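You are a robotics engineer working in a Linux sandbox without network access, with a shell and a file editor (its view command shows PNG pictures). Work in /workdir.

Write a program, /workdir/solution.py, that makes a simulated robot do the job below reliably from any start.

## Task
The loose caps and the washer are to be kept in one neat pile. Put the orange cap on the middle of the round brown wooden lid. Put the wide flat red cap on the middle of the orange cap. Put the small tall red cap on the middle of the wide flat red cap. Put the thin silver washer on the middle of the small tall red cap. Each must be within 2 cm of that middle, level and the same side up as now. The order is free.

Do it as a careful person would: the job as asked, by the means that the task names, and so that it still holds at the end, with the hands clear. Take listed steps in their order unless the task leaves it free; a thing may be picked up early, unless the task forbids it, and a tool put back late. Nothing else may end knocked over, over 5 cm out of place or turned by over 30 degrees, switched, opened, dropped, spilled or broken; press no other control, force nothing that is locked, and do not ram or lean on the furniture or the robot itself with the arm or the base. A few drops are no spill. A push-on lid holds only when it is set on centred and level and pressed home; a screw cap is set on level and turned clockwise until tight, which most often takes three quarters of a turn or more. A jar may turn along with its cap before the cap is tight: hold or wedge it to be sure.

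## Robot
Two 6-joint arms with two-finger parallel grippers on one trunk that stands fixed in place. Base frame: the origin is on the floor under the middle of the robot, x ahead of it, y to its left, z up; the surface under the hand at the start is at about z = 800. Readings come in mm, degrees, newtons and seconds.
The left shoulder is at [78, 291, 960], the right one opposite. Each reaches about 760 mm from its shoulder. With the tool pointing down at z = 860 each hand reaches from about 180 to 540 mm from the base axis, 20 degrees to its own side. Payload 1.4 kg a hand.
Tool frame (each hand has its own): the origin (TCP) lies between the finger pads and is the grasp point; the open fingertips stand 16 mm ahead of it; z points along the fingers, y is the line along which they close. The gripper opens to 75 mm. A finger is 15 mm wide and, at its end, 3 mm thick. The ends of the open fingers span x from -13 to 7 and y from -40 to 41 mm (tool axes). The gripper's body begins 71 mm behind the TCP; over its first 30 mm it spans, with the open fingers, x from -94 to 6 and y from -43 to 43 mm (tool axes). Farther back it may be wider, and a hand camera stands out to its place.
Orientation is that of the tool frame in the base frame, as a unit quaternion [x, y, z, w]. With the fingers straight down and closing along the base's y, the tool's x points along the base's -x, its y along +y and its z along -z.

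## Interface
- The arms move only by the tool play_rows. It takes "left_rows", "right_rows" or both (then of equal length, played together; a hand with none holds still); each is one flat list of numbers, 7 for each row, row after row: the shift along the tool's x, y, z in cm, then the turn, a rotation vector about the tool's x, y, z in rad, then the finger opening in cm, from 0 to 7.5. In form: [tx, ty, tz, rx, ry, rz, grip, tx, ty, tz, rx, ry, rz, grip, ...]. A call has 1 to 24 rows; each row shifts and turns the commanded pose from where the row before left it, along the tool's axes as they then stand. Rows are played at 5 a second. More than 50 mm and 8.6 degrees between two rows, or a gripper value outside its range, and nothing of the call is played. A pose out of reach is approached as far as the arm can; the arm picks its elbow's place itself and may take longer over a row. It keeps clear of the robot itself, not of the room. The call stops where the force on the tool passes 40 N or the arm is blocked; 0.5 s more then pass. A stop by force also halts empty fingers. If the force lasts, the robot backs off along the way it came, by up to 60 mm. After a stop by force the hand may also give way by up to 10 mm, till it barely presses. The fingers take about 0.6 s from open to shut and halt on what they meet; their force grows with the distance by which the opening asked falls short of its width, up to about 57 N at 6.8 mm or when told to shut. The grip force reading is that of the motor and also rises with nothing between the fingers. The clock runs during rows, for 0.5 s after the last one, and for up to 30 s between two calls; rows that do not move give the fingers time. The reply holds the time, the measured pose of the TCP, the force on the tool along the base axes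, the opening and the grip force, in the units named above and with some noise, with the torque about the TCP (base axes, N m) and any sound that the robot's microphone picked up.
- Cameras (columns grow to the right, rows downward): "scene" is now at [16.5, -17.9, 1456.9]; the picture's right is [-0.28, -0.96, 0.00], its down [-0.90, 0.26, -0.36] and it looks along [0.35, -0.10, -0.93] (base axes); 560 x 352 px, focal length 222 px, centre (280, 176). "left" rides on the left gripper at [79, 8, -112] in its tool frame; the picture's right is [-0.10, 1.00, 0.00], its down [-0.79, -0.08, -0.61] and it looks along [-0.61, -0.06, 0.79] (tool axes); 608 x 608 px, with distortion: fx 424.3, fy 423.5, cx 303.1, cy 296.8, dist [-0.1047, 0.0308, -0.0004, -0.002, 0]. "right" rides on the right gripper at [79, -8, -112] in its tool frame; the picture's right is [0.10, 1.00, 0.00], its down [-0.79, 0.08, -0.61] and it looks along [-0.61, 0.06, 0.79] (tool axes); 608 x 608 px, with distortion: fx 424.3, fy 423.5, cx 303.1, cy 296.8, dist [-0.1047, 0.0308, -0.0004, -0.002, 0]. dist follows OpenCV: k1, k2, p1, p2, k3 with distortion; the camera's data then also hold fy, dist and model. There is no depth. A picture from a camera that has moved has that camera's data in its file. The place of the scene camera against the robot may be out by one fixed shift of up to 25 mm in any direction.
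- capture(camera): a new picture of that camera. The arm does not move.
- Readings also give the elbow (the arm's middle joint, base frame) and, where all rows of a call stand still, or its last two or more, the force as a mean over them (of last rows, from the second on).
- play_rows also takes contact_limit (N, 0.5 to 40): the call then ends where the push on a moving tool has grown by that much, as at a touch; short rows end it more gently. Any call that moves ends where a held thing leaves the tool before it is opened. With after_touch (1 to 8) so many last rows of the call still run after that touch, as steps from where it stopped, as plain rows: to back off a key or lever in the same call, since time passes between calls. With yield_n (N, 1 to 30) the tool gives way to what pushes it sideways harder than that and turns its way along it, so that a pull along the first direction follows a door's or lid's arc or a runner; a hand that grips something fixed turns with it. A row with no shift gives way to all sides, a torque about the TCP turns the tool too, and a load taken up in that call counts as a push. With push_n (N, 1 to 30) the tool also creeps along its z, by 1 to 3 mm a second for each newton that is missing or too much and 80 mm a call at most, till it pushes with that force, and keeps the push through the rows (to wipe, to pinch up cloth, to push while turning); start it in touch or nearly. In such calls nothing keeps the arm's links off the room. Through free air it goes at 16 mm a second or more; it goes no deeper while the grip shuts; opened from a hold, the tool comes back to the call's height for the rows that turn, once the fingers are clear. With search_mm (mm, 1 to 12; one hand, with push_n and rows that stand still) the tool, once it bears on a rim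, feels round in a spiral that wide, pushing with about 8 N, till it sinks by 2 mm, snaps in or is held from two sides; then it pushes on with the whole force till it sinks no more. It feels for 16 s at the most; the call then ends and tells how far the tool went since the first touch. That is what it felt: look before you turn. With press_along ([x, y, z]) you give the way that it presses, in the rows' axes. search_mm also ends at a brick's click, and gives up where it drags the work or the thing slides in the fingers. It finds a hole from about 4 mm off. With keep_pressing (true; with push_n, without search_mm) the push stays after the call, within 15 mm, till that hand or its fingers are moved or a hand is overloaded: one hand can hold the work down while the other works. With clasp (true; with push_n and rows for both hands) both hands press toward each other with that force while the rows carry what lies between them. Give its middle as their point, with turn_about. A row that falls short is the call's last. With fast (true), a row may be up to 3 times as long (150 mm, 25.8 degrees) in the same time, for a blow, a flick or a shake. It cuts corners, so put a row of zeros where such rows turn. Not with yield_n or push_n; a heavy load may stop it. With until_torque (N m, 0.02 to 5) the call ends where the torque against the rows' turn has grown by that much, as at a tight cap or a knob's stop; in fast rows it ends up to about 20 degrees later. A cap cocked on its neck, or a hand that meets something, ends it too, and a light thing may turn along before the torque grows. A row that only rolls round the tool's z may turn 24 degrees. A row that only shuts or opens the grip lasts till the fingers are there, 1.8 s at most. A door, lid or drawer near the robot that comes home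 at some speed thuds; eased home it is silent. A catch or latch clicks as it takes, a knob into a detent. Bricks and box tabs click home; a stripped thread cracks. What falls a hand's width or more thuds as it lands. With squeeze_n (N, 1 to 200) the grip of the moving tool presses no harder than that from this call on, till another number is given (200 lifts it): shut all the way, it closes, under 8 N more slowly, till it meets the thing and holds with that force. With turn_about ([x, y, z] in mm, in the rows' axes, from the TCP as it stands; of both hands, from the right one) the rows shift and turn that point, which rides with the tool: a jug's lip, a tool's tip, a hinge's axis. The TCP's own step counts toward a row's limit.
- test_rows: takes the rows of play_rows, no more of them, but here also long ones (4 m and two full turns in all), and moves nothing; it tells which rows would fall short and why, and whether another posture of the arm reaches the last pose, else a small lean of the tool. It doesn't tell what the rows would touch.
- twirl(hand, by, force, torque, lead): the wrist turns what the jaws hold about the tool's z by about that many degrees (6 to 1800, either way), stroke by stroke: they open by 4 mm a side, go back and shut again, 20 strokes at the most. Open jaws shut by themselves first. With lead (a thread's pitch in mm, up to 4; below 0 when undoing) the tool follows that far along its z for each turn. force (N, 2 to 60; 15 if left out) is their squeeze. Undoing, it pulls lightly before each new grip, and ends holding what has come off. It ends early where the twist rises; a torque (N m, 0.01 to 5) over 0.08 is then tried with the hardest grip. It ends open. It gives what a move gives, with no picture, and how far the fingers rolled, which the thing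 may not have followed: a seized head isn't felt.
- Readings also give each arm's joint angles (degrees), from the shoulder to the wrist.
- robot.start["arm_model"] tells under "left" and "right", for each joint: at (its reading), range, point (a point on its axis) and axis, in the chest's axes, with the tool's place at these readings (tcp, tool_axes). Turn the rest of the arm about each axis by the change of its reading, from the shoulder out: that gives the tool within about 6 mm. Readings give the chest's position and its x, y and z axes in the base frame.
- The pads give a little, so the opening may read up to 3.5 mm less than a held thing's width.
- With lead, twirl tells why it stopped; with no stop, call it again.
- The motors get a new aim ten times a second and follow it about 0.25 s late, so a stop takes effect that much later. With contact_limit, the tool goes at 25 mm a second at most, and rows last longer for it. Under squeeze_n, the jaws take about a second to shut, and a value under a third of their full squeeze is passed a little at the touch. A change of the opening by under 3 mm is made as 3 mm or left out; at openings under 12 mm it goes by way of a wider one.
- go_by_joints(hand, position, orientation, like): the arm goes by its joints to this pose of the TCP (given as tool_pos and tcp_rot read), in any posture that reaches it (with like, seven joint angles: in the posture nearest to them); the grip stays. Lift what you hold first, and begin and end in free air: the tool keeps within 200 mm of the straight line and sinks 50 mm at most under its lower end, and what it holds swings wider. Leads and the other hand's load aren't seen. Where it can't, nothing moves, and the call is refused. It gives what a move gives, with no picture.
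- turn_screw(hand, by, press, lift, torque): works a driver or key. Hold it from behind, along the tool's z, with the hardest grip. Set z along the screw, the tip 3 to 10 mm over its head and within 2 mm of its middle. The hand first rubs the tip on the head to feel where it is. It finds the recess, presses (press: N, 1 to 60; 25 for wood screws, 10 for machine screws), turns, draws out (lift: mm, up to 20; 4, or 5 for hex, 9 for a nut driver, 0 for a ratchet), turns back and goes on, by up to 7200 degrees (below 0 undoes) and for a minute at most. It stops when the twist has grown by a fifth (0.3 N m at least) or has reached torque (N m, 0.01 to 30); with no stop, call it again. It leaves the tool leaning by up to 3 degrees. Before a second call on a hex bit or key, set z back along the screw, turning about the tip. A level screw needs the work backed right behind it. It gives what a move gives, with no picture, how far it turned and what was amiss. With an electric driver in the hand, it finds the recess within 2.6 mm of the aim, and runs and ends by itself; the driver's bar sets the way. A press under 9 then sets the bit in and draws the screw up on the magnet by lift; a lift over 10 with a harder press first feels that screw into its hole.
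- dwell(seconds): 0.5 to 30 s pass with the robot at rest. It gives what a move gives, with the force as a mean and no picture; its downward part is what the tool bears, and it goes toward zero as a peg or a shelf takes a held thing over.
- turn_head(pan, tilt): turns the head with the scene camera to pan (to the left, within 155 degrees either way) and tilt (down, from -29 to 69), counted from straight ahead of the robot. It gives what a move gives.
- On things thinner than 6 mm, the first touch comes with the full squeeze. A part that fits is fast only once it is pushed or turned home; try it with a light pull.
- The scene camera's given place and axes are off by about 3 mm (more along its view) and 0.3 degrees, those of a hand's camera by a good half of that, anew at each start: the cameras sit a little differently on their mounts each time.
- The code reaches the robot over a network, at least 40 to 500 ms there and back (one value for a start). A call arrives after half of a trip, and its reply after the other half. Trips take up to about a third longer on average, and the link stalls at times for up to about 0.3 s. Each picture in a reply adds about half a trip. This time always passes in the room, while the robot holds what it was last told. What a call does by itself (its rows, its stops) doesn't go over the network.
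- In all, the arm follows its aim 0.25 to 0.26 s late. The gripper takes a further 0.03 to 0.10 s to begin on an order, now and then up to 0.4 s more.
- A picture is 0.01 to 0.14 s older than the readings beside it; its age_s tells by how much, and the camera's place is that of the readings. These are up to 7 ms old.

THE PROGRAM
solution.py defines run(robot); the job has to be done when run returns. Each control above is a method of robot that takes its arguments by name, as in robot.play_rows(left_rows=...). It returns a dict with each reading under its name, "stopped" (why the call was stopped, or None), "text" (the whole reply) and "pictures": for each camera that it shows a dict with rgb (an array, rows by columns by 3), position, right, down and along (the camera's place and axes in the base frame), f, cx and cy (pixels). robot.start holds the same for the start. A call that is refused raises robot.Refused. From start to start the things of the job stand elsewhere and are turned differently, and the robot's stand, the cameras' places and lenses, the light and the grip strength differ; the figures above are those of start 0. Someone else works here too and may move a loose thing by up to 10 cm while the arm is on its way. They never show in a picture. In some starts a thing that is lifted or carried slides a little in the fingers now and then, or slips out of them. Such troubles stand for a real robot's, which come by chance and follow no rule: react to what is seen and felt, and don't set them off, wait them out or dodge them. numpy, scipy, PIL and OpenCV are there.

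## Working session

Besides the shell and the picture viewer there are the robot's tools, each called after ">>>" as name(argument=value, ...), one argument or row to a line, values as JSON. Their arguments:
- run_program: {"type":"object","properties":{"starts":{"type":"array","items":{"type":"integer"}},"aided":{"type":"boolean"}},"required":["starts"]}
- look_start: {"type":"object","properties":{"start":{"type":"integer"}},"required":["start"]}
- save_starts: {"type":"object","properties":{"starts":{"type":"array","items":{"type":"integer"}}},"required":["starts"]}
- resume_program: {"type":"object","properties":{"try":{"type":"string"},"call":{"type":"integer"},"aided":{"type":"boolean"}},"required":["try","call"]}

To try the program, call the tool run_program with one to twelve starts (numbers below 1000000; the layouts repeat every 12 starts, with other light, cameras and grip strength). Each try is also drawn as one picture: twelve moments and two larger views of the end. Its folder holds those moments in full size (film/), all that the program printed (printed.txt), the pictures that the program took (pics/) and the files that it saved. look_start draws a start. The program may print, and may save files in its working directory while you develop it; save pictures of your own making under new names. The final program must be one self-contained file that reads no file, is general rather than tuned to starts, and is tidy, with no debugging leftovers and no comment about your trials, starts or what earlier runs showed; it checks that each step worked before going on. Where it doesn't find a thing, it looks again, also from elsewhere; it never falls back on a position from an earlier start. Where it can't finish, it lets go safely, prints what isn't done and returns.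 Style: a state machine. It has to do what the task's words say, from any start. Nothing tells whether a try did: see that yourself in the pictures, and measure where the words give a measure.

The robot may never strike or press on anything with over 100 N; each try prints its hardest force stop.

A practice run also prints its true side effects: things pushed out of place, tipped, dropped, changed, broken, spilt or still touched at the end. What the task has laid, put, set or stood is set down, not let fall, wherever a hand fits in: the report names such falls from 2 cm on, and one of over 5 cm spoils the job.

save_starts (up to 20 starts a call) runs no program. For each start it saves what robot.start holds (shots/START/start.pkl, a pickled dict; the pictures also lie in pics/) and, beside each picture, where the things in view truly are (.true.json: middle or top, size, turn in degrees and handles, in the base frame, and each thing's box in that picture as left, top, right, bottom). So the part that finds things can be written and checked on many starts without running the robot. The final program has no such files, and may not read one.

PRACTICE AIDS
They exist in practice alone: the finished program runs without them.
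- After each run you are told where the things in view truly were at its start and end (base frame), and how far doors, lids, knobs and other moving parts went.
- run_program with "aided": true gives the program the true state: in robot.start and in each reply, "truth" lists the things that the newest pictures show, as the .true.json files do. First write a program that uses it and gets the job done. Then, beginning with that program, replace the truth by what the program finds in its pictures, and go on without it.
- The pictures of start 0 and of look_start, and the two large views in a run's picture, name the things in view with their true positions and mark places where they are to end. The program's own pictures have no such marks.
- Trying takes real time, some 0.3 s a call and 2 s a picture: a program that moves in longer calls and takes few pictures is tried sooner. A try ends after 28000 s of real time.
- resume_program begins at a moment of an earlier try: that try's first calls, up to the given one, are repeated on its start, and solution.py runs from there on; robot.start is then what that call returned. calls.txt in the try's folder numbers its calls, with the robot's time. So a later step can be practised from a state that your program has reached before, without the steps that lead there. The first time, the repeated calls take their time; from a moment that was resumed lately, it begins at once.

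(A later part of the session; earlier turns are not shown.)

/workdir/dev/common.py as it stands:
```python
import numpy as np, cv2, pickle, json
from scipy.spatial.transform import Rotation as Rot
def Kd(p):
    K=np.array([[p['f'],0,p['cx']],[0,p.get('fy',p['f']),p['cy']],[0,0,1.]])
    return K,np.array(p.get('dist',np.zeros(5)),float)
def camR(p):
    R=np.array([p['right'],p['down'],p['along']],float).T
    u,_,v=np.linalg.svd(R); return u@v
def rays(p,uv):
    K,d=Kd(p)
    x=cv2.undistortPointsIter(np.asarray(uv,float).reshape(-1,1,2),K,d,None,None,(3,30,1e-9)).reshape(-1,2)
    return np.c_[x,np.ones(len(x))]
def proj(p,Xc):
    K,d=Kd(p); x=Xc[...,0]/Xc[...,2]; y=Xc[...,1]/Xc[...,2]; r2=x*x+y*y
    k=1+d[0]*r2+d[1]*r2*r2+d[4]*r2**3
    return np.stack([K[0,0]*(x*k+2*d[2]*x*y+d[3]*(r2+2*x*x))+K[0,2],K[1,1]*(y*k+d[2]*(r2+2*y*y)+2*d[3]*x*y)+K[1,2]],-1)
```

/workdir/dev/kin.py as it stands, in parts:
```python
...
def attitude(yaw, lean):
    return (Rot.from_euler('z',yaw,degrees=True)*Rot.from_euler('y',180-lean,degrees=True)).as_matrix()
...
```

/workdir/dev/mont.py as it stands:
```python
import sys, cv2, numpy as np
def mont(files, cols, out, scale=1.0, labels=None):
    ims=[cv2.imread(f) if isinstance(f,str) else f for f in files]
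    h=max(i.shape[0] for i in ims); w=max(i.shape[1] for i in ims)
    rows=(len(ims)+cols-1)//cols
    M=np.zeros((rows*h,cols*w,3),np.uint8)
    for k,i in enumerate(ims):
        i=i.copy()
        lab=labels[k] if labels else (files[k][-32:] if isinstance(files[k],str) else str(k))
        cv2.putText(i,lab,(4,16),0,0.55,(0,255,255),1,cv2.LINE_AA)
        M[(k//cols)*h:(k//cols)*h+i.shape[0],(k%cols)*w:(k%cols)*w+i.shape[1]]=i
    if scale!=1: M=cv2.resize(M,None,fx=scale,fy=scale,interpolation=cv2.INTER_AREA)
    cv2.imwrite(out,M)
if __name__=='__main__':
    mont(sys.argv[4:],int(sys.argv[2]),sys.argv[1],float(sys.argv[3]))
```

View /workdir/dev/m1.png

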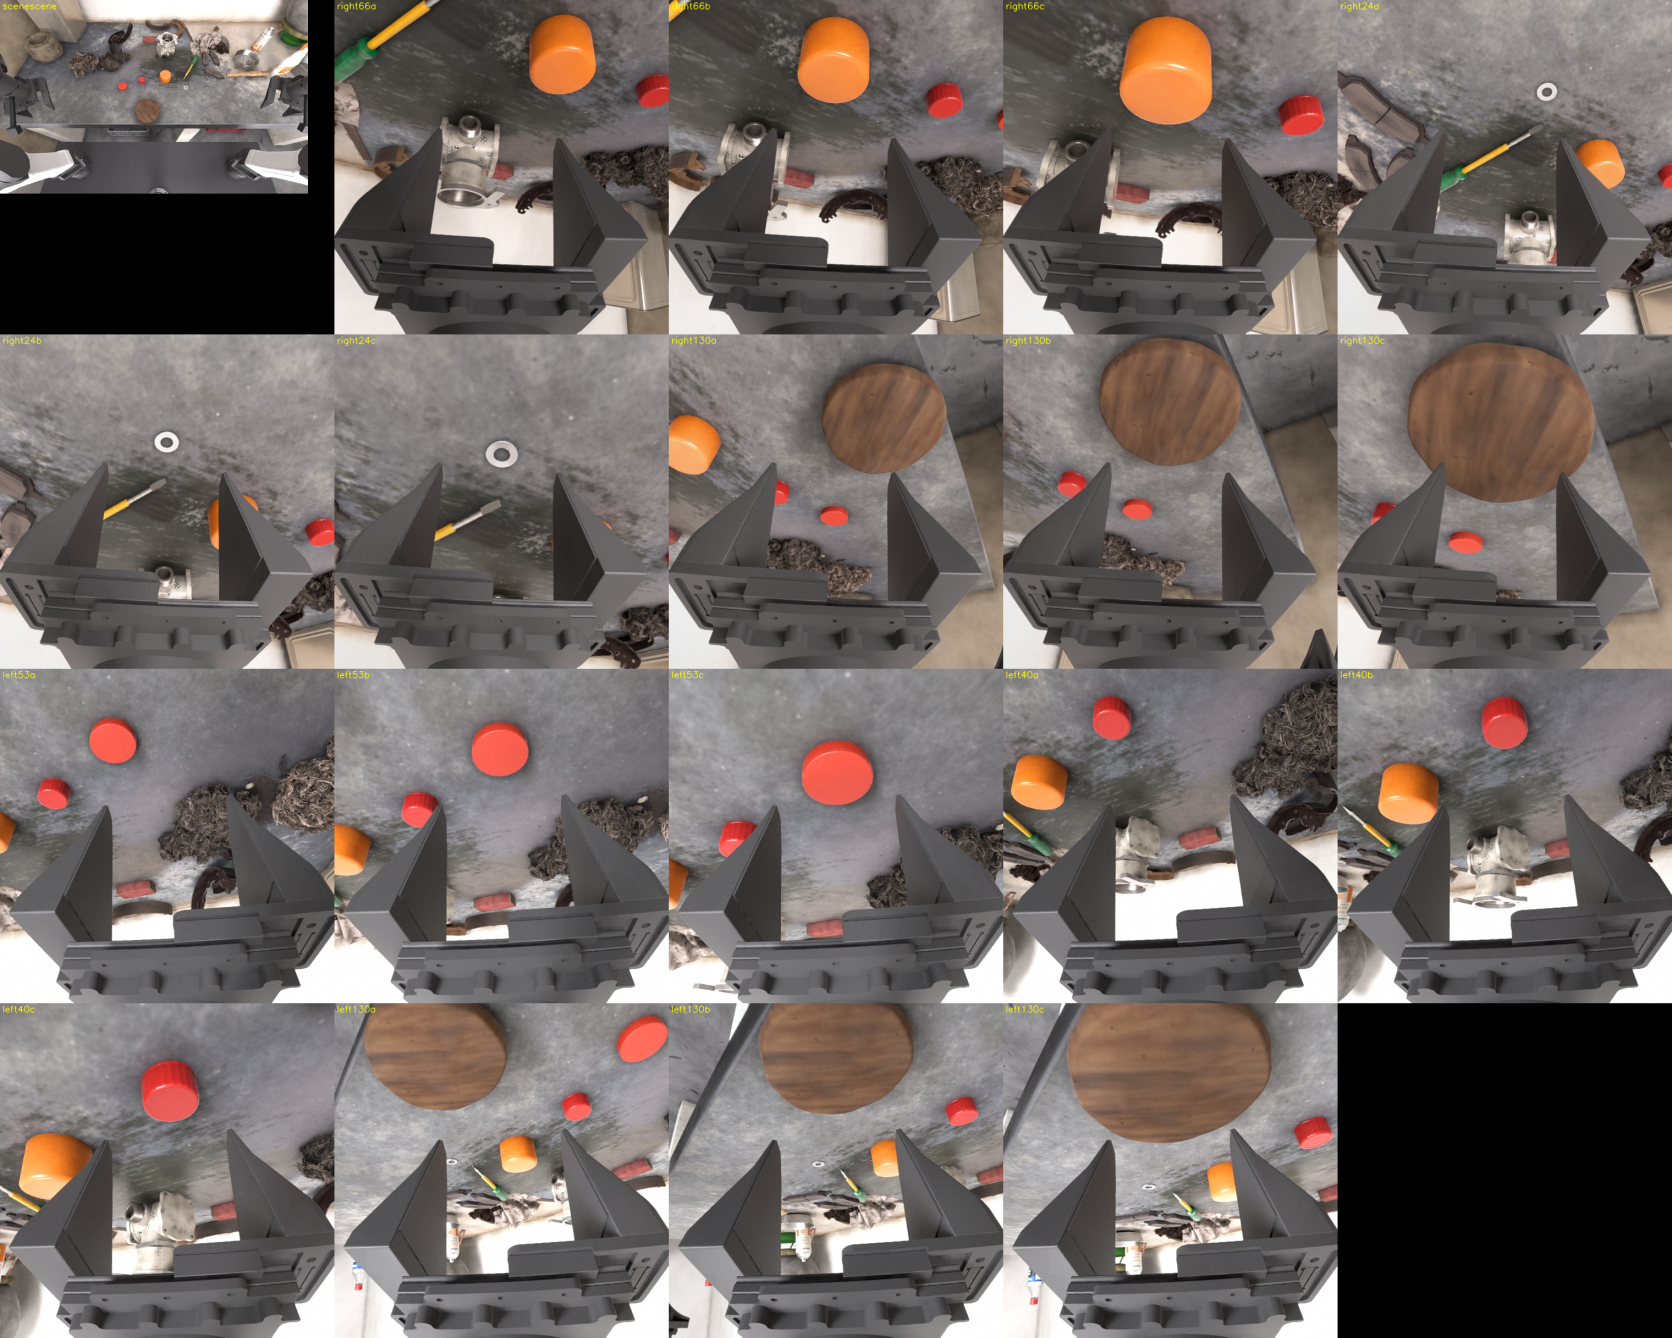

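```bash
cd /workdir; cat > dev/vis.py <<'E'
import numpy as np, cv2
from scipy.spatial.transform import Rotation as Rot
from scipy.optimize import least_squares
TABLE=800.
def gripper_mask(view,opening):
    mask=np.zeros(view.rgb.shape[:2],np.uint8)
    for s in (-1,1):
        y=opening/2
        pts=np.array([(x,s*(y+t),z) for x,z,w in ((-8,16,4),(8,16,4),(13,-55,27),(-50,-45,27)) for t in (0,w)],float)
        uv=view.project(pts@view.tool_rot.T+view.tool_pos)
        cv2.fillConvexPoly(mask,cv2.convexHull(uv.round().astype(np.int32)),1)
    mask[415:]=1
    return cv2.dilate(mask,np.ones((13,13),np.uint8))>0
class View:
    def __init__(s,pic,tool_pos=None,tool_rot=None,opening=75):
        s.rgb=pic['rgb']; s.K=np.array([[pic['f'],0,pic['cx']],[0,pic.get('fy',pic['f']),pic['cy']],[0,0,1.]]); s.dist=np.array(pic.get('dist',np.zeros(5)),float)
        s.pos=np.array(pic['position'],float); s.rot=Rot.from_matrix(np.array([pic['right'],pic['down'],pic['along']]).T).as_matrix()
        s.hidden=np.zeros(s.rgb.shape[:2],bool)
        if tool_pos is not None:
            s.tool_pos=np.array(tool_pos,float); s.tool_rot=tool_rot; s.hidden=gripper_mask(s,opening)
        rgb=cv2.GaussianBlur(s.rgb.astype(np.float32),(0,0),0.7)+1
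        X,Y=np.meshgrid(np.arange(240,620,4.),np.arange(-400,400,4.)); uv=s.project(np.stack([X,Y,X*0+TABLE],-1).reshape(-1,3))
        uv=uv[s.sees(uv)].round().astype(int); col=rgb[uv[:,1],uv[:,0]]
        s.img=rgb/(np.median(col/col[:,1:2],0)*np.median(col[:,1])).astype(np.float32)
        hsv=cv2.cvtColor(s.img,cv2.COLOR_RGB2HSV); s.hue=(hsv[...,0]+180)%360-180; s.sat=hsv[...,1]; s.val=hsv[...,2]
    def sees(s,uv):
        h,w=s.hidden.shape; ok=(uv[...,0]>1)&(uv[...,0]<w-2)&(uv[...,1]>1)&(uv[...,1]<h-2)
        i=np.where(ok[...,None],uv,0).round().astype(int)
        return ok&~s.hidden[i[...,1],i[...,0]]
    def project(s,P):
        X=(P-s.pos)@s.rot; z=np.maximum(X[...,2],1e-3); x=X[...,0]/z; y=X[...,1]/z; r2=x*x+y*y; d=s.dist
        far=r2>2.5; r2=np.minimum(r2,2.5); k=1+d[0]*r2+d[1]*r2*r2+d[4]*r2**3
        uv=np.stack([s.K[0,0]*(x*k+2*d[2]*x*y+d[3]*(r2+2*x*x))+s.K[0,2],s.K[1,1]*(y*k+d[2]*(r2+2*y*y)+2*d[3]*x*y)+s.K[1,2]],-1)
        return np.clip(uv,-3000,3000)
    def rays(s,uv):
        x=cv2.undistortPointsIter(np.asarray(uv,float).reshape(-1,1,2),s.K,s.dist,None,None,(3,20,1e-8)).reshape(-1,2)
        r=np.c_[x,np.ones(len(x))]@s.rot.T
        return r/np.linalg.norm(r,axis=1,keepdims=True)
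    def turn(s,E):
        s.pos=s.tool_pos+E@(s.pos-s.tool_pos); s.rot=E@s.rot; s.tool_rot=E@s.tool_rot
def texture(view,grid):
    uv=view.project(grid).astype(np.float32)
    ok=view.sees(uv)
    col=cv2.dilate((view.sat>0.27).astype(np.uint8),np.ones((9,9),np.uint8))
    ok&=cv2.remap(col,uv[...,0],uv[...,1],cv2.INTER_NEAREST)==0
    d=grid-view.pos; ok&=-d[...,2]>0.33*np.linalg.norm(d,axis=-1)
    g=np.log(cv2.remap(view.img.mean(2),uv[...,0],uv[...,1],cv2.INTER_LINEAR)+0.1); w=ok.astype(np.float32)
    blur=lambda k:cv2.GaussianBlur(g*w,(0,0),k)/(cv2.GaussianBlur(w,(0,0),k)+1e-6)
    return (blur(1.0)-blur(6))*w,ok
def match(a,b,centre,step=0.6,half=20,reach=22):
    k=np.arange(-260,261)*step; X,Y=np.meshgrid(centre[0]+k,centre[1]+k); grid=np.stack([X,Y,X*0+centre[2]],-1)
    (ga,oa),(gb,ob)=texture(a,grid),texture(b,grid); A=[];B=[];S=[]
    m=half+reach
    for i in range(m,len(k)-m,half):
        for j in range(m,len(k)-m,half):
            w=np.s_[i-half:i+half+1,j-half:j+half+1]
            if ob[w].mean()<0.97 or oa[w].mean()<0.9: continue
            c=cv2.matchTemplate(ga[i-m:i+m+1,j-m:j+m+1],gb[w],cv2.TM_CCOEFF_NORMED)
            _,top,_,(u,v)=cv2.minMaxLoc(c)
            if top<0.5 or not(0<u<2*reach and 0<v<2*reach): continue
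            du=0.5*(c[v,u-1]-c[v,u+1])/(c[v,u-1]+c[v,u+1]-2*top-1e-9); dv=0.5*(c[v-1,u]-c[v+1,u])/(c[v-1,u]+c[v+1,u]-2*top-1e-9)
            B.append(grid[i,j]); A.append(grid[i,j]+step*np.array([u+du-reach,v+dv-reach,0])); S.append(top)
    return np.array(A),np.array(B),np.array(S)
def tilt(a,b,centre):
    A,B,S=match(a,b,centre)
    if len(A)<12: return None
    ra=A-a.pos; rb=B-b.pos
    def drop(p,r): return (p+r*((centre[2]-p[2])/r[:,2])[:,None])[:,:2]
    def gaps(x):
        Eb=Rot.from_rotvec([x[0],x[1],0]); Ea=Rot.from_rotvec(x[2:5])*Eb
        pb=b.tool_pos+Eb.apply(b.pos-b.tool_pos); pa=a.tool_pos+Ea.apply(a.pos-a.tool_pos)+x[5:8]
        return drop(pa,Ea.apply(ra))-drop(pb,Eb.apply(rb))
    prior=np.array([0.1,0.1,0.02,0.02,0.02,4,4,4]); x=np.zeros(8)
    w=np.ones(len(A))
    for scale in (4,2,1,0.5,0.3,0.25):
        f=least_squares(lambda x:np.r_[(gaps(x)*w[:,None]).ravel()/0.3,x/prior],x,x_scale=prior,max_nfev=4); x=f.x
        e=np.linalg.norm(gaps(x),axis=1); w=1/(1+(e/scale)**2)
    sd=np.sqrt(np.diag(np.linalg.inv(f.jac.T@f.jac)))
    return x,sd,len(A),(e<0.5).sum(),np.median(e),np.median(S)
E
cat > dev/t1.py <<'E'
import sys,time; sys.path.insert(0,'dev')
from common import *
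from vis import *
np.set_printoptions(suppress=True,linewidth=220)
def mk(d):
    h=d['cam']; r=d['read']; return View(d['pic'],r[h+'_tool_pos'],Rot.from_quat(r[h+'_tcp_rot']).as_matrix(),r[h+'_grip_width'])
if __name__=='__main__':
  for st in (1,2,7,10):
    L=pickle.load(open(f'runs/003_start{st}/log.pkl','rb'))
    for i in range(1,19,3):
        s=f"{st} {L[i]['cam']:5s} {L[i]['tag']:5s}"
        for p,q in ((0,1),(1,2),(0,2)):
            a,b=mk(L[i+p]),mk(L[i+q]); c=np.r_[b.tool_pos[:2],800]
            o=tilt(a,b,c)
            s+=' | '+('none' if o is None else f"{np.degrees(o[0][:2]).round(1)} sd{np.degrees(o[1][:2]).max():.2f} {o[3]}/{o[2]} {o[4]:.2f}")
        print(s)
E
time python3 dev/t1.py
```

```text
1 right 66a   | [-3.6  0.2] sd0.62 105/105 0.11 | [-3.1  0.4] sd0.71 105/106 0.07 | [-3.3  0.5] sd0.39 101/105 0.11
1 right 24a   | [-2.5  0.4] sd0.39 165/180 0.08 | [-2.4  0.3] sd0.49 133/133 0.08 | [-2.3  0.5] sd0.36 116/118 0.09
1 right 130a  | [-1.6  0.2] sd0.75 70/74 0.09 | [-2.6 -0.4] sd0.61 67/74 0.08 | [-2.9  0.1] sd0.49 57/67 0.12
1 left  53a   | [-0.6  0.1] sd0.28 185/187 0.06 | [-0.8  0.3] sd0.46 149/151 0.06 | [-0.8  0.2] sd0.22 133/133 0.07
1 left  40a   | [-0.6  0.5] sd0.35 190/190 0.07 | [-0.6  0.2] sd0.44 164/165 0.07 | [-0.5  0.4] sd0.20 160/163 0.08
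1 left  130a  | [-0.1  0.1] sd0.96 27/40 0.16 | [0.3 0.5] sd0.96 31/44 0.11 | [0.1 0.6] sd0.41 33/47 0.12
2 right 66a   | [-0.6  3. ] sd0.71 89/96 0.09 | [-0.6  3.6] sd0.62 108/111 0.07 | [-0.4  3.4] sd0.37 105/108 0.10
2 right 24a   | [-1.2  2.9] sd0.30 188/221 0.07 | [-1.2  2.8] sd0.53 154/159 0.08 | [-1.3  2.8] sd0.30 143/150 0.08
2 right 130a  | [-2.5  2.3] sd1.45 48/56 0.09 | [-2.5  2.1] sd1.80 37/38 0.07 | [-2.2  2.3] sd0.90 38/48 0.10
2 left  53a   | [-1.8  1.2] sd0.26 185/186 0.08 | [-1.9  1.3] sd0.46 144/146 0.06 | [-1.8  1.4] sd0.24 133/133 0.09
2 left  40a   | [-1.4  1.7] sd0.37 188/188 0.08 | [-1.3  1.8] sd0.50 151/152 0.08 | [-1.4  1.7] sd0.25 149/149 0.09
2 left  130a  | [0.2 0.8] sd1.54 27/34 0.15 | [0.5 3.9] sd1.62 30/42 0.31 | [0.7 2.2] sd0.62 31/42 0.17
7 right 66a   | [-1.   3.6] sd0.66 97/107 0.08 | [-0.9  4.5] sd0.72 109/115 0.06 | [-0.9  4.3] sd0.46 100/107 0.11
7 right 24a   | [-1.3  4.4] sd0.42 168/173 0.06 | [-1.2  4.3] sd0.61 126/132 0.07 | [-1.2  4.3] sd0.43 112/115 0.07
7 right 130a  | [-2.7  2.5] sd1.53 54/61 0.12 | [-2.8  3.6] sd1.61 46/48 0.05 | [-3.   3.7] sd0.84 46/58 0.08
7 left  53a   | [-2.8  0.3] sd0.29 181/182 0.07 | [-2.7  0.4] sd0.44 146/149 0.06 | [-2.7  0.3] sd0.23 129/130 0.07
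7 left  40a   | [-2.4  0.8] sd0.35 178/178 0.08 | [-2.3  0.9] sd0.41 165/168 0.06 | [-2.3  0.8] sd0.22 155/160 0.10
7 left  130a  | [2.  3.1] sd2.57 10/39 5.56 | [-0.4  1.3] sd2.64 13/36 5.30 | [-0.6  2. ] sd0.96 14/38 1.74
10 right 66a   | [-0.4 -1.2] sd0.50 106/108 0.05 | [-0.3 -1.2] sd0.47 123/124 0.04 | [-0.2 -1.4] sd0.30 110/111 0.07
10 right 24a   | [-0.7 -1.4] sd0.28 201/220 0.06 | [-0.5 -1.6] sd0.43 150/164 0.05 | [-0.7 -1.4] sd0.27 131/150 0.07
10 right 130a  | [-0.3 -1.5] sd1.35 46/61 0.07 | [ 0.  -2.3] sd1.04 39/47 0.06 | [-0.7 -2. ] sd0.54 41/58 0.11
10 left  53a   | [ 1.4 -3.6] sd0.28 176/182 0.10 | [ 1.5 -3.7] sd0.57 138/141 0.08 | [ 1.5 -3.7] sd0.24 119/127 0.09
10 left  40a   | [ 0.8 -3.6] sd0.35 185/187 0.12 | [ 0.9 -3.2] sd0.54 156/159 0.11 | [ 0.8 -3.7] sd0.26 141/158 0.16
10 left  130a  | [-0.2 -4.1] sd0.59 66/72 0.13 | [ 0.1 -3.8] sd0.88 76/84 0.13 | [-0.3 -4.2] sd0.46 63/72 0.17
real	0m24.016s
user	0m22.938s
sys	0m1.706s
```

```bash
cd /workdir; cat >> dev/vis.py <<'E'

MOUNT={'left':(np.array([79,7.8,-112.]),Rot.from_rotvec([-28.44,-31.33,91.72],degrees=True).as_matrix()),
       'right':(np.array([79,-7.8,-112.]),Rot.from_rotvec([-30.57,-27.68,81.08],degrees=True).as_matrix())}
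def profile(r,h,f,r0=None):
    a=np.linspace(0,np.pi/2,5)
    return np.r_[np.c_[np.linspace(r if r0 is None else r0,r,9)[:-1],np.linspace(0,h-f,9)[:-1]],np.c_[r-f+f*np.cos(a),h-f+f*np.sin(a)]]
def miss(origin,rays,foot,prof):
    """signed angular distance of rays from the silhouette of an upright solid"""
    o=origin-foot
    t=(prof[:,1][None]-o[2])/np.minimum(rays[:,2:3],-0.02)
    d=o[None,None,:2]+t[...,None]*rays[:,None,:2]
    rho=np.linalg.norm(d,axis=2)+1e-9
    along=np.einsum('nkj,nj->nk',d,rays[:,:2])/rho
    return ((rho-prof[:,0])*np.sqrt(np.maximum(1-along**2,0.02))/t).min(1)
def masks(v):
    chroma=v.sat*v.val
    return dict(red=(v.hue>-12)&(v.hue<13)&(v.sat>0.42),
      orange=(v.hue>=14)&(v.hue<50)&(v.sat>0.46)&(chroma>0.6),
      wood=(v.hue>=13)&(v.hue<34)&(v.sat>0.22)&(v.sat<0.5)&(chroma<0.65))
def outline(v,mask,near):
    n,lab,st,cen=cv2.connectedComponentsWithStats(cv2.morphologyEx(mask.astype(np.uint8),cv2.MORPH_OPEN,np.ones((3,3),np.uint8)))
    k=min((i for i in range(1,n) if st[i,4]>30),key=lambda i:np.linalg.norm(cen[i]-near))
    m=(lab==k).astype(np.uint8); c=max(cv2.findContours(m,cv2.RETR_EXTERNAL,cv2.CHAIN_APPROX_NONE)[0],key=len)[:,0].astype(float)
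    from scipy.ndimage import gaussian_filter1d, map_coordinates
    c=gaussian_filter1d(c,2,axis=0,mode='wrap'); t=gaussian_filter1d(c,3,axis=0,order=1,mode='wrap'); nrm=np.c_[-t[:,1],t[:,0]]; nrm/=np.linalg.norm(nrm,axis=1,keepdims=True)+1e-9
    if ((c-c.mean(0))*nrm).sum()<0: nrm=-nrm
    s=np.arange(-4,4.01,0.5); P=c[:,None]+s[None,:,None]*nrm[:,None]
    col=cv2.remap(v.img,P[...,0].astype(np.float32),P[...,1].astype(np.float32),cv2.INTER_LINEAR)
    d=col[:,0]-col[:,-1]; w=np.clip(np.einsum('nkc,nc->nk',col-col[:,-1:],d)/((d*d).sum(1,keepdims=True)+1e-6),0,1)
    off=(w[:,1:]+w[:,:-1]).sum(1)*0.25-4
    p=c+off[:,None]*nrm
    return p[v.sees(c+3*nrm)&v.sees(c)]
E
cat > dev/t2.py <<'E'
import sys,time; sys.path.insert(0,'dev')
from common import *
from vis import *
np.set_printoptions(suppress=True,linewidth=220)
def mk(d):
    h=d['cam']; r=d['read']; R=Rot.from_quat(r[h+'_tcp_rot']).as_matrix(); P=np.array(r[h+'_tool_pos'])
    pic=dict(d['pic']); pic['position']=P+R@MOUNT[h][0]
    return View(pic,P,R,r[h+'_grip_width'])
D={}
for st in (1,2,7,10):
    L=pickle.load(open(f'runs/003_start{st}/log.pkl','rb'))
    T={int(o['size'][0]):o for o in L[0]['truth'] if o['name'] in('lid','wooden lid','tin cap','washer')}
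    for i in range(1,19,3):
        V=[mk(L[i+k]) for k in range(3)]; k=int(L[i]['tag'][:-1])
        o=tilt(V[0],V[2],np.r_[V[2].tool_pos[:2],800]); E=Rot.from_rotvec([*o[0][:2],0]).as_matrix()
        for v in V: v.turn(E)
        D[st,L[i]['cam'],k]=(V,T)
pickle.dump(D,open('dev/views.pkl','wb'))
E
python3 dev/t2.py; cat > dev/t3.py <<'E'
import sys,time; sys.path.insert(0,'dev')
from common import *
from vis import *
np.set_printoptions(suppress=True,linewidth=220)
D=pickle.load(open('dev/views.pkl','rb'))
SP={66:('orange',33,45.5,5),53:('red',26.5,12,1.5),40:('red',20,22,2),130:('wood',65,38,5)}
for key,(V,T) in sorted(D.items(),key=lambda a:a[0][2]):
    k=key[2]
    if k==24: continue
    col,r,h,f=SP[k]; c=np.array(T[k]['centre']); s=str(key)
    for v in V[1:]:
        p=outline(v,masks(v)[col],v.project(c)); ry=v.rays(p); foot=np.r_[c[:2],800]
        o=least_squares(lambda x:424*miss(v.pos,ry,x,profile(r,h,f)),foot,loss='cauchy')
        o2=least_squares(lambda x:424*miss(v.pos,ry,x[:3],profile(r,x[3],abs(x[4]),x[5])),np.r_[o.x,h,f,r],loss='cauchy')
        s+=f' | {(o.x-foot).round(1)} rms {np.sqrt(np.mean(o.fun**2)):.2f} -> {(o2.x[:3]-foot).round(1)} {o2.x[3:].round(1)} {np.sqrt(np.mean(o2.fun**2)):.2f}'
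    print(s)
E
python3 dev/t3.py
```

```text
(1, 'left', 40) | [ 5.2 -1.9 -3. ] rms 0.38 -> [ 8.2 -4.1 -7.3] [22.7  1.6 20.7] 0.18 | [ 4.5 -2.2 -0.9] rms 0.50 -> [ 7.  -3.9 -3.9] [22.9  2.  20.6] 0.24
(2, 'left', 40) | [ 4.3 -8.7 -3.3] rms 0.32 -> [ 6.3 -9.9 -6.1] [23.1  2.5 20.4] 0.20 | [ 3.1 -8.8 -1.7] rms 0.44 -> [  5.3 -10.1  -4.3] [22.7  1.7 20.5] 0.25
(7, 'left', 40) | [ 5.6 -6.2 -4.4] rms 0.38 -> [ 8.5 -8.7 -8.7] [22.5  1.3 20.7] 0.23 | [ 5.1 -4.2 -3.6] rms 0.55 -> [ 7.9 -6.7 -7.2] [22.9  1.6 20.7] 0.27
(10, 'left', 40) | [  3.8   2.7 -10.7] rms 0.34 -> [  6.1   1.7 -13.8] [23.3  2.6 20.4] 0.21 | [ 3.3  3.6 -8.1] rms 0.43 -> [  5.8   2.5 -10.5] [22.6  2.  20.6] 0.20
(1, 'left', 53) | [ 6.7 -1.5 -6.3] rms 0.57 -> [ 7.4 -1.8 -9.3] [14.   1.2 25.9] 0.27 | [ 6.5  0.7 -3.9] rms 0.60 -> [ 7.3  0.3 -6.2] [13.3  0.9 26.2] 0.30
(2, 'left', 53) | [ 5.8 -6.4 -7.4] rms 0.48 -> [ 6.  -6.5 -9.4] [13.7  1.3 25.8] 0.24 | [ 5.2 -6.1 -5.5] rms 0.48 -> [ 6.  -6.4 -7.6] [12.9 -0.6 26.2] 0.22
(7, 'left', 53) | [ 6.4 -5.4 -6.9] rms 0.49 -> [ 6.6 -5.6 -8.7] [13.8  1.7 25.9] 0.27 | [ 6.7 -3.9 -5.1] rms 0.48 -> [ 7.3 -4.3 -7. ] [13.2  1.  26.1] 0.19
(10, 'left', 53) | [  5.    0.8 -10.4] rms 0.45 -> [  5.4   0.6 -12.4] [13.5  1.2 26. ] 0.23 | [ 4.3  2.8 -7.9] rms 0.50 -> [ 5.1  2.6 -9.9] [13.1  1.  26.2] 0.24
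(1, 'right', 66) | [ 4.2 -0.3 -1.1] rms 0.39 -> [ 5.5  0.3 -3.5] [47.3  5.6 33.2] 0.23 | [ 2.7 -0.3 -0.2] rms 0.51 -> [ 3.9  0.3 -2.1] [47.2  5.8 33.3] 0.23
(2, 'right', 66) | [5.3 9.4 1.6] rms 0.40 -> [ 6.6 10.2 -0.7] [47.1  5.4 33.2] 0.26 | [4.5 8.8 2.7] rms 0.51 -> [5.5 9.5 0.7] [47.2  5.7 33.2] 0.26
(7, 'right', 66) | [ 3.7 11.2  3.3] rms 0.35 -> [ 4.5 11.6  1.5] [47.3  5.9 33. ] 0.22 | [ 3.4 10.8  3.6] rms 0.50 -> [ 4.4 11.3  1.8] [47.3  6.1 33.2] 0.26
(10, 'right', 66) | [ 8.   1.7 -6.7] rms 0.39 -> [ 9.4  2.4 -9.1] [47.2  5.5 33.2] 0.21 | [ 8.1  0.  -5.1] rms 0.48 -> [ 9.3  0.7 -7. ] [47.1  5.7 33.3] 0.21
(1, 'right', 130) | [-0.7 -0.8 -1.7] rms 5.70 -> [-1.3 -0.9 24.5] [16.4 11.5 65.9] 2.26 | [-0.3  0.9 -1.4] rms 4.64 -> [-0.7  1.  19.6] [19.8  9.4 66.8] 3.63
(1, 'left', 130) | [1.6 1.5 3.2] rms 8.24 -> [0.2 5.  3.8] [46.4 16.8 50.7] 1.58 | [3.  1.  3.4] rms 9.04 -> [ 2.   3.1 19.5] [26.7 12.5 58.6] 2.09
(2, 'right', 130) | [-1.8 14.8  0.9] rms 4.49 -> [-2.3 12.4 20.8] [15.4 -0.  65.7] 2.19 | [-2.  14.4  0.9] rms 5.18 -> [-2.1 12.3 20.8] [15.6  0.  65.9] 2.65
(2, 'left', 130) | [ 1.6 -6.  -0.7] rms 6.19 -> [-2.4 -3.3 16.8] [20.4 -0.  61.7] 2.23 | [  4.1 -16.1  -6.3] rms 7.63 -> [ 2.3 -8.5 17.8] [16.1  0.  67.5] 2.71
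(7, 'right', 130) | [-3.  22.3 -4.5] rms 5.07 -> [-7.3 14.6 31.8] [19.8 23.3 66.3] 1.62 | [-6.1 15.1  1.6] rms 8.45 -> [-7.2 14.  23. ] [20.9 11.  62. ] 2.18
(7, 'left', 130) | [3.2 4.2 0.7] rms 4.79 -> [2.2 6.4 2.2] [44.8 16.1 53.2] 1.25 | [ 12.1 -12.6  -7.1] rms 12.61 -> [ 2.6  3.5 32.7] [10.6 11.  65.2] 1.32
(10, 'right', 130) | [  9.9   4.5 -10.9] rms 5.90 -> [13.7 10.   2.6] [17.4  2.8 75. ] 1.15 | [ 9.6  3.1 -7.5] rms 8.15 -> [ 2.4 -4.2  3.7] [36.2 10.5 56.8] 1.63
(10, 'left', 130) | [ 0.8  9.  -4.8] rms 2.44 -> [-2.3 11.4 33.9] [15.  27.  62.9] 1.80 | [ 1.2  8.5 -6.2] rms 2.98 -> [ 1.9  7.7 15.7] [18.5  8.8 67.9] 2.61
```

```bash
cd /workdir; python3 - <<'E'
import sys; sys.path.insert(0,'dev')
from common import *
from vis import *
from mont import mont
D=pickle.load(open('dev/views.pkl','rb'))
ims=[];lab=[]
g=lambda im:np.clip((im/255.)**0.7*255,0,255).astype(np.uint8)[...,::-1]
for key,i in (((1,'left',130),0),((7,'left',130),0),((2,'right',130),2)):
    ims.append(g(D[key][0][i].rgb[:330,60:560])); lab.append(str(key))
for st in (1,2,7):
    V,T=D[st,'right',24]; row=[]
    for v in V[1:]:
        u=v.project(np.array(T[24]['centre'])).astype(int)
        row.append(cv2.resize(v.rgb[u[1]-66:u[1]+66,u[0]-50:u[0]+50],None,fx=2.5,fy=2.5,interpolation=cv2.INTER_CUBIC)[...,::-1])
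    ims.append(np.hstack(row)); lab.append(str(st))
mont(ims,3,'dev/m1.png',1,lab)
E
```

```text
(no output)
```

View /workdir/dev/m1.png

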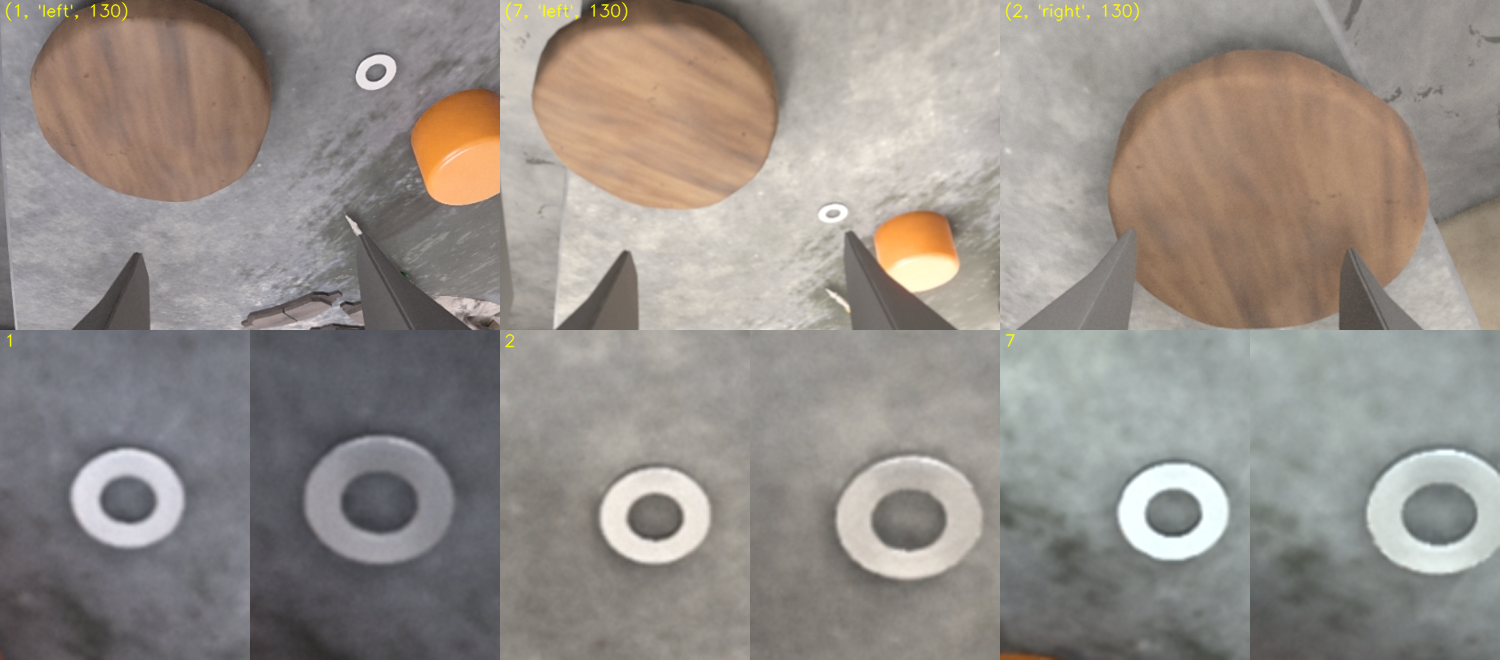

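```bash
cd /workdir; (cat dev/kin.py; cat <<'E'
import pickle
LOG=[]
def run(robot):
    s=robot.start; last=dict(s)
    cmd={h:(np.array(s[h+'_tool_pos']),Rot.from_quat(s[h+'_tcp_rot'])) for h in('left','right')}
    def move(targets,g=7.5,step=35,tag='',hold=0,**kw):
        nonlocal last
        plan={}
        for h,(p,R) in targets.items():
            R0=cmd[h][1]; plan[h]=(R0,np.array(p,float)-cmd[h][0],(R0.inv()*Rot.from_matrix(R)).as_rotvec())
        n=int(max(max(1,np.ceil(np.linalg.norm(d)/step),np.ceil(np.linalg.norm(w)/0.12)) for _,d,w in plan.values()))
        rows={}
        for h,(R0,d,w) in plan.items():
            rows[h+'_rows']=[float(x) for i in range(n) for x in [*(R0*Rot.from_rotvec(w*i/n)).inv().apply(d/n/10),*(w/n),g]]+[0,0,0,0,0,0,g]*hold
        last=robot.play_rows(**rows,**kw)
        for h,(p,R) in targets.items():
            cmd[h]=(np.array(p,float),Rot.from_matrix(R))
            LOG.append(dict(kind='move',tag=tag,h=h,cmd=(np.array(p,float),R),read={k:v for k,v in last.items() if k not in('pictures','truth')}))
            if last['stopped']: cmd[h]=(np.array(last[h+'_tool_pos']),cmd[h][1])
    def cap(c,tag):
        r=robot.capture(camera=c); LOG.append(dict(kind='pic',tag=tag,cam=c,pic=dict(r['pictures'][c]),truth=r['truth'],read={k:v for k,v in last.items() if k not in('pictures','truth')})); return r
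    PARK={'left':([250,430,1000],attitude(25,10)),'right':([250,-430,1000],attitude(-25,10))}
    move(PARK)
    rng=np.random.default_rng(0)
    for h,c,lean in (('left',(420,260),15),('right',(300,-330),0)):
        yaw=np.degrees(np.arctan2(c[1]-(300 if h=='left' else -300),c[0]-60)); R=attitude(yaw,lean); p=np.array([*c,880.])
        move({h:(p,R)})
        for i in range(14):
            d=rng.normal(size=3); d*=rng.choice([2,5,12,25])/np.linalg.norm(d)
            move({h:(p+d,R)},tag='rand')
        move({h:(p,R)},g=4); 
        p[2]=850; move({h:(p,R)},g=4,tag='down'); cap(h,'a')
        for z in range(835,795,-3):
            p[2]=z; move({h:(p,R)},g=4,tag='step')
        cap(h,'touch')
        for lim,step in ((2,5),(4,5),(4,2),(7,5)):
            p[2]=860; move({h:(p,R)},g=4,tag='up')
            p[2]=835; move({h:(p,R)},g=4,tag='down')
            p[2]=790; move({h:(p,R)},g=4,step=step,tag=f'lim{lim}/{step}',contact_limit=lim)
        p[2]=900; move({h:(p,R)},g=4,tag='up')
        move({h:PARK[h]})
    pickle.dump(LOG,open('log.pkl','wb'))
E
) > solution.py
```

```text
(no output)
```

>>> run_program(
  starts=[2,4],
  aided=true,
)

```text
start 2: the program ran to its end; ended at 93 s after 95 calls; force stops 0; side effects: none; picture: runs/004_start2/film.png
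truly, at the start (base frame, mm): lid middle [550.0, -50.0, 823.0], turned -90.0 degrees; wooden lid middle [321.0, 28.0, 819.0], turned -18.0 degrees; tin cap middle [490.0, 200.0, 806.0], turned -90.0 degrees; lid middle [530.0, 90.0, 811.0], turned -90.0 degrees; washer middle [343.0, -148.0, 801.0], turned 19.0 degrees; brake pad middle [588.0, -355.0, 806.0], turned -120.0 degrees; screwdriver middle [631.0, -216.0, 810.0], turned 150.0 degrees
truly, at the end (base frame, mm): lid middle [550.0, -50.0, 823.0], turned -90.0 degrees; wooden lid middle [321.0, 28.0, 819.0], turned -18.0 degrees; tin cap middle [490.0, 200.0, 806.0], turned -90.0 degrees; lid middle [530.0, 90.0, 811.0], turned -90.0 degrees; washer middle [343.0, -148.0, 801.0], turned 19.0 degrees; brake pad middle [588.0, -355.0, 806.0], turned -120.0 degrees; wire brush middle [565.0, -550.0, 820.0], turned -86.0 degrees; flake of brake lining middle [598.0, 395.0, 801.0], turned -82.0 degrees

start 4: the program ran to its end; ended at 101 s after 95 calls; force stops 0; side effects: none; picture: runs/004_start4/film.png
truly, at the start (base frame, mm): lid middle [500.0, -100.0, 823.0], turned -90.0 degrees; wooden lid middle [275.0, 54.0, 819.0], turned -9.0 degrees; tin cap middle [440.0, 150.0, 806.0], turned -90.0 degrees; lid middle [480.0, 40.0, 811.0], turned -90.0 degrees; washer middle [338.0, -183.0, 801.0], turned 42.0 degrees; brake pad middle [538.0, -405.0, 806.0], turned -120.0 degrees; screwdriver middle [581.0, -266.0, 810.0], turned 150.0 degrees; flanged cup middle [711.0, -115.0, 905.0], turned -82.0 degrees; flake of brake lining middle [548.0, 345.0, 801.0], turned -82.0 degrees
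truly, at the end (base frame, mm): lid middle [500.0, -100.0, 823.0], turned -90.0 degrees; wooden lid middle [275.0, 54.0, 819.0], turned -9.0 degrees; tin cap middle [440.0, 150.0, 806.0], turned -90.0 degrees; lid middle [480.0, 40.0, 811.0], turned -90.0 degrees; washer middle [338.0, -183.0, 801.0], turned 42.0 degrees; brake pad middle [538.0, -405.0, 806.0], turned -120.0 degrees; flake of brake lining middle [548.0, 345.0, 801.0], turned -82.0 degrees; wire brush middle [515.0, -600.0, 820.0], turned -86.0 degrees; pale cotton waste middle [616.0, 424.0, 825.0]; degreaser spray trigger middle [527.0, -766.0, 1025.0], turned to -0.0 degrees (shut 0.0, open 20.0); screwdriver middle [581.0, -266.0, 810.0], turned 150.0 degrees; nut middle [614.0, -615.0, 818.0], turned -50.0 degrees
truly, parts that move: degreaser spray trigger turns from 0 (shut) to 20 (open) degrees: -0 at the start, -0 to -0 on the way, -0 at the end
```

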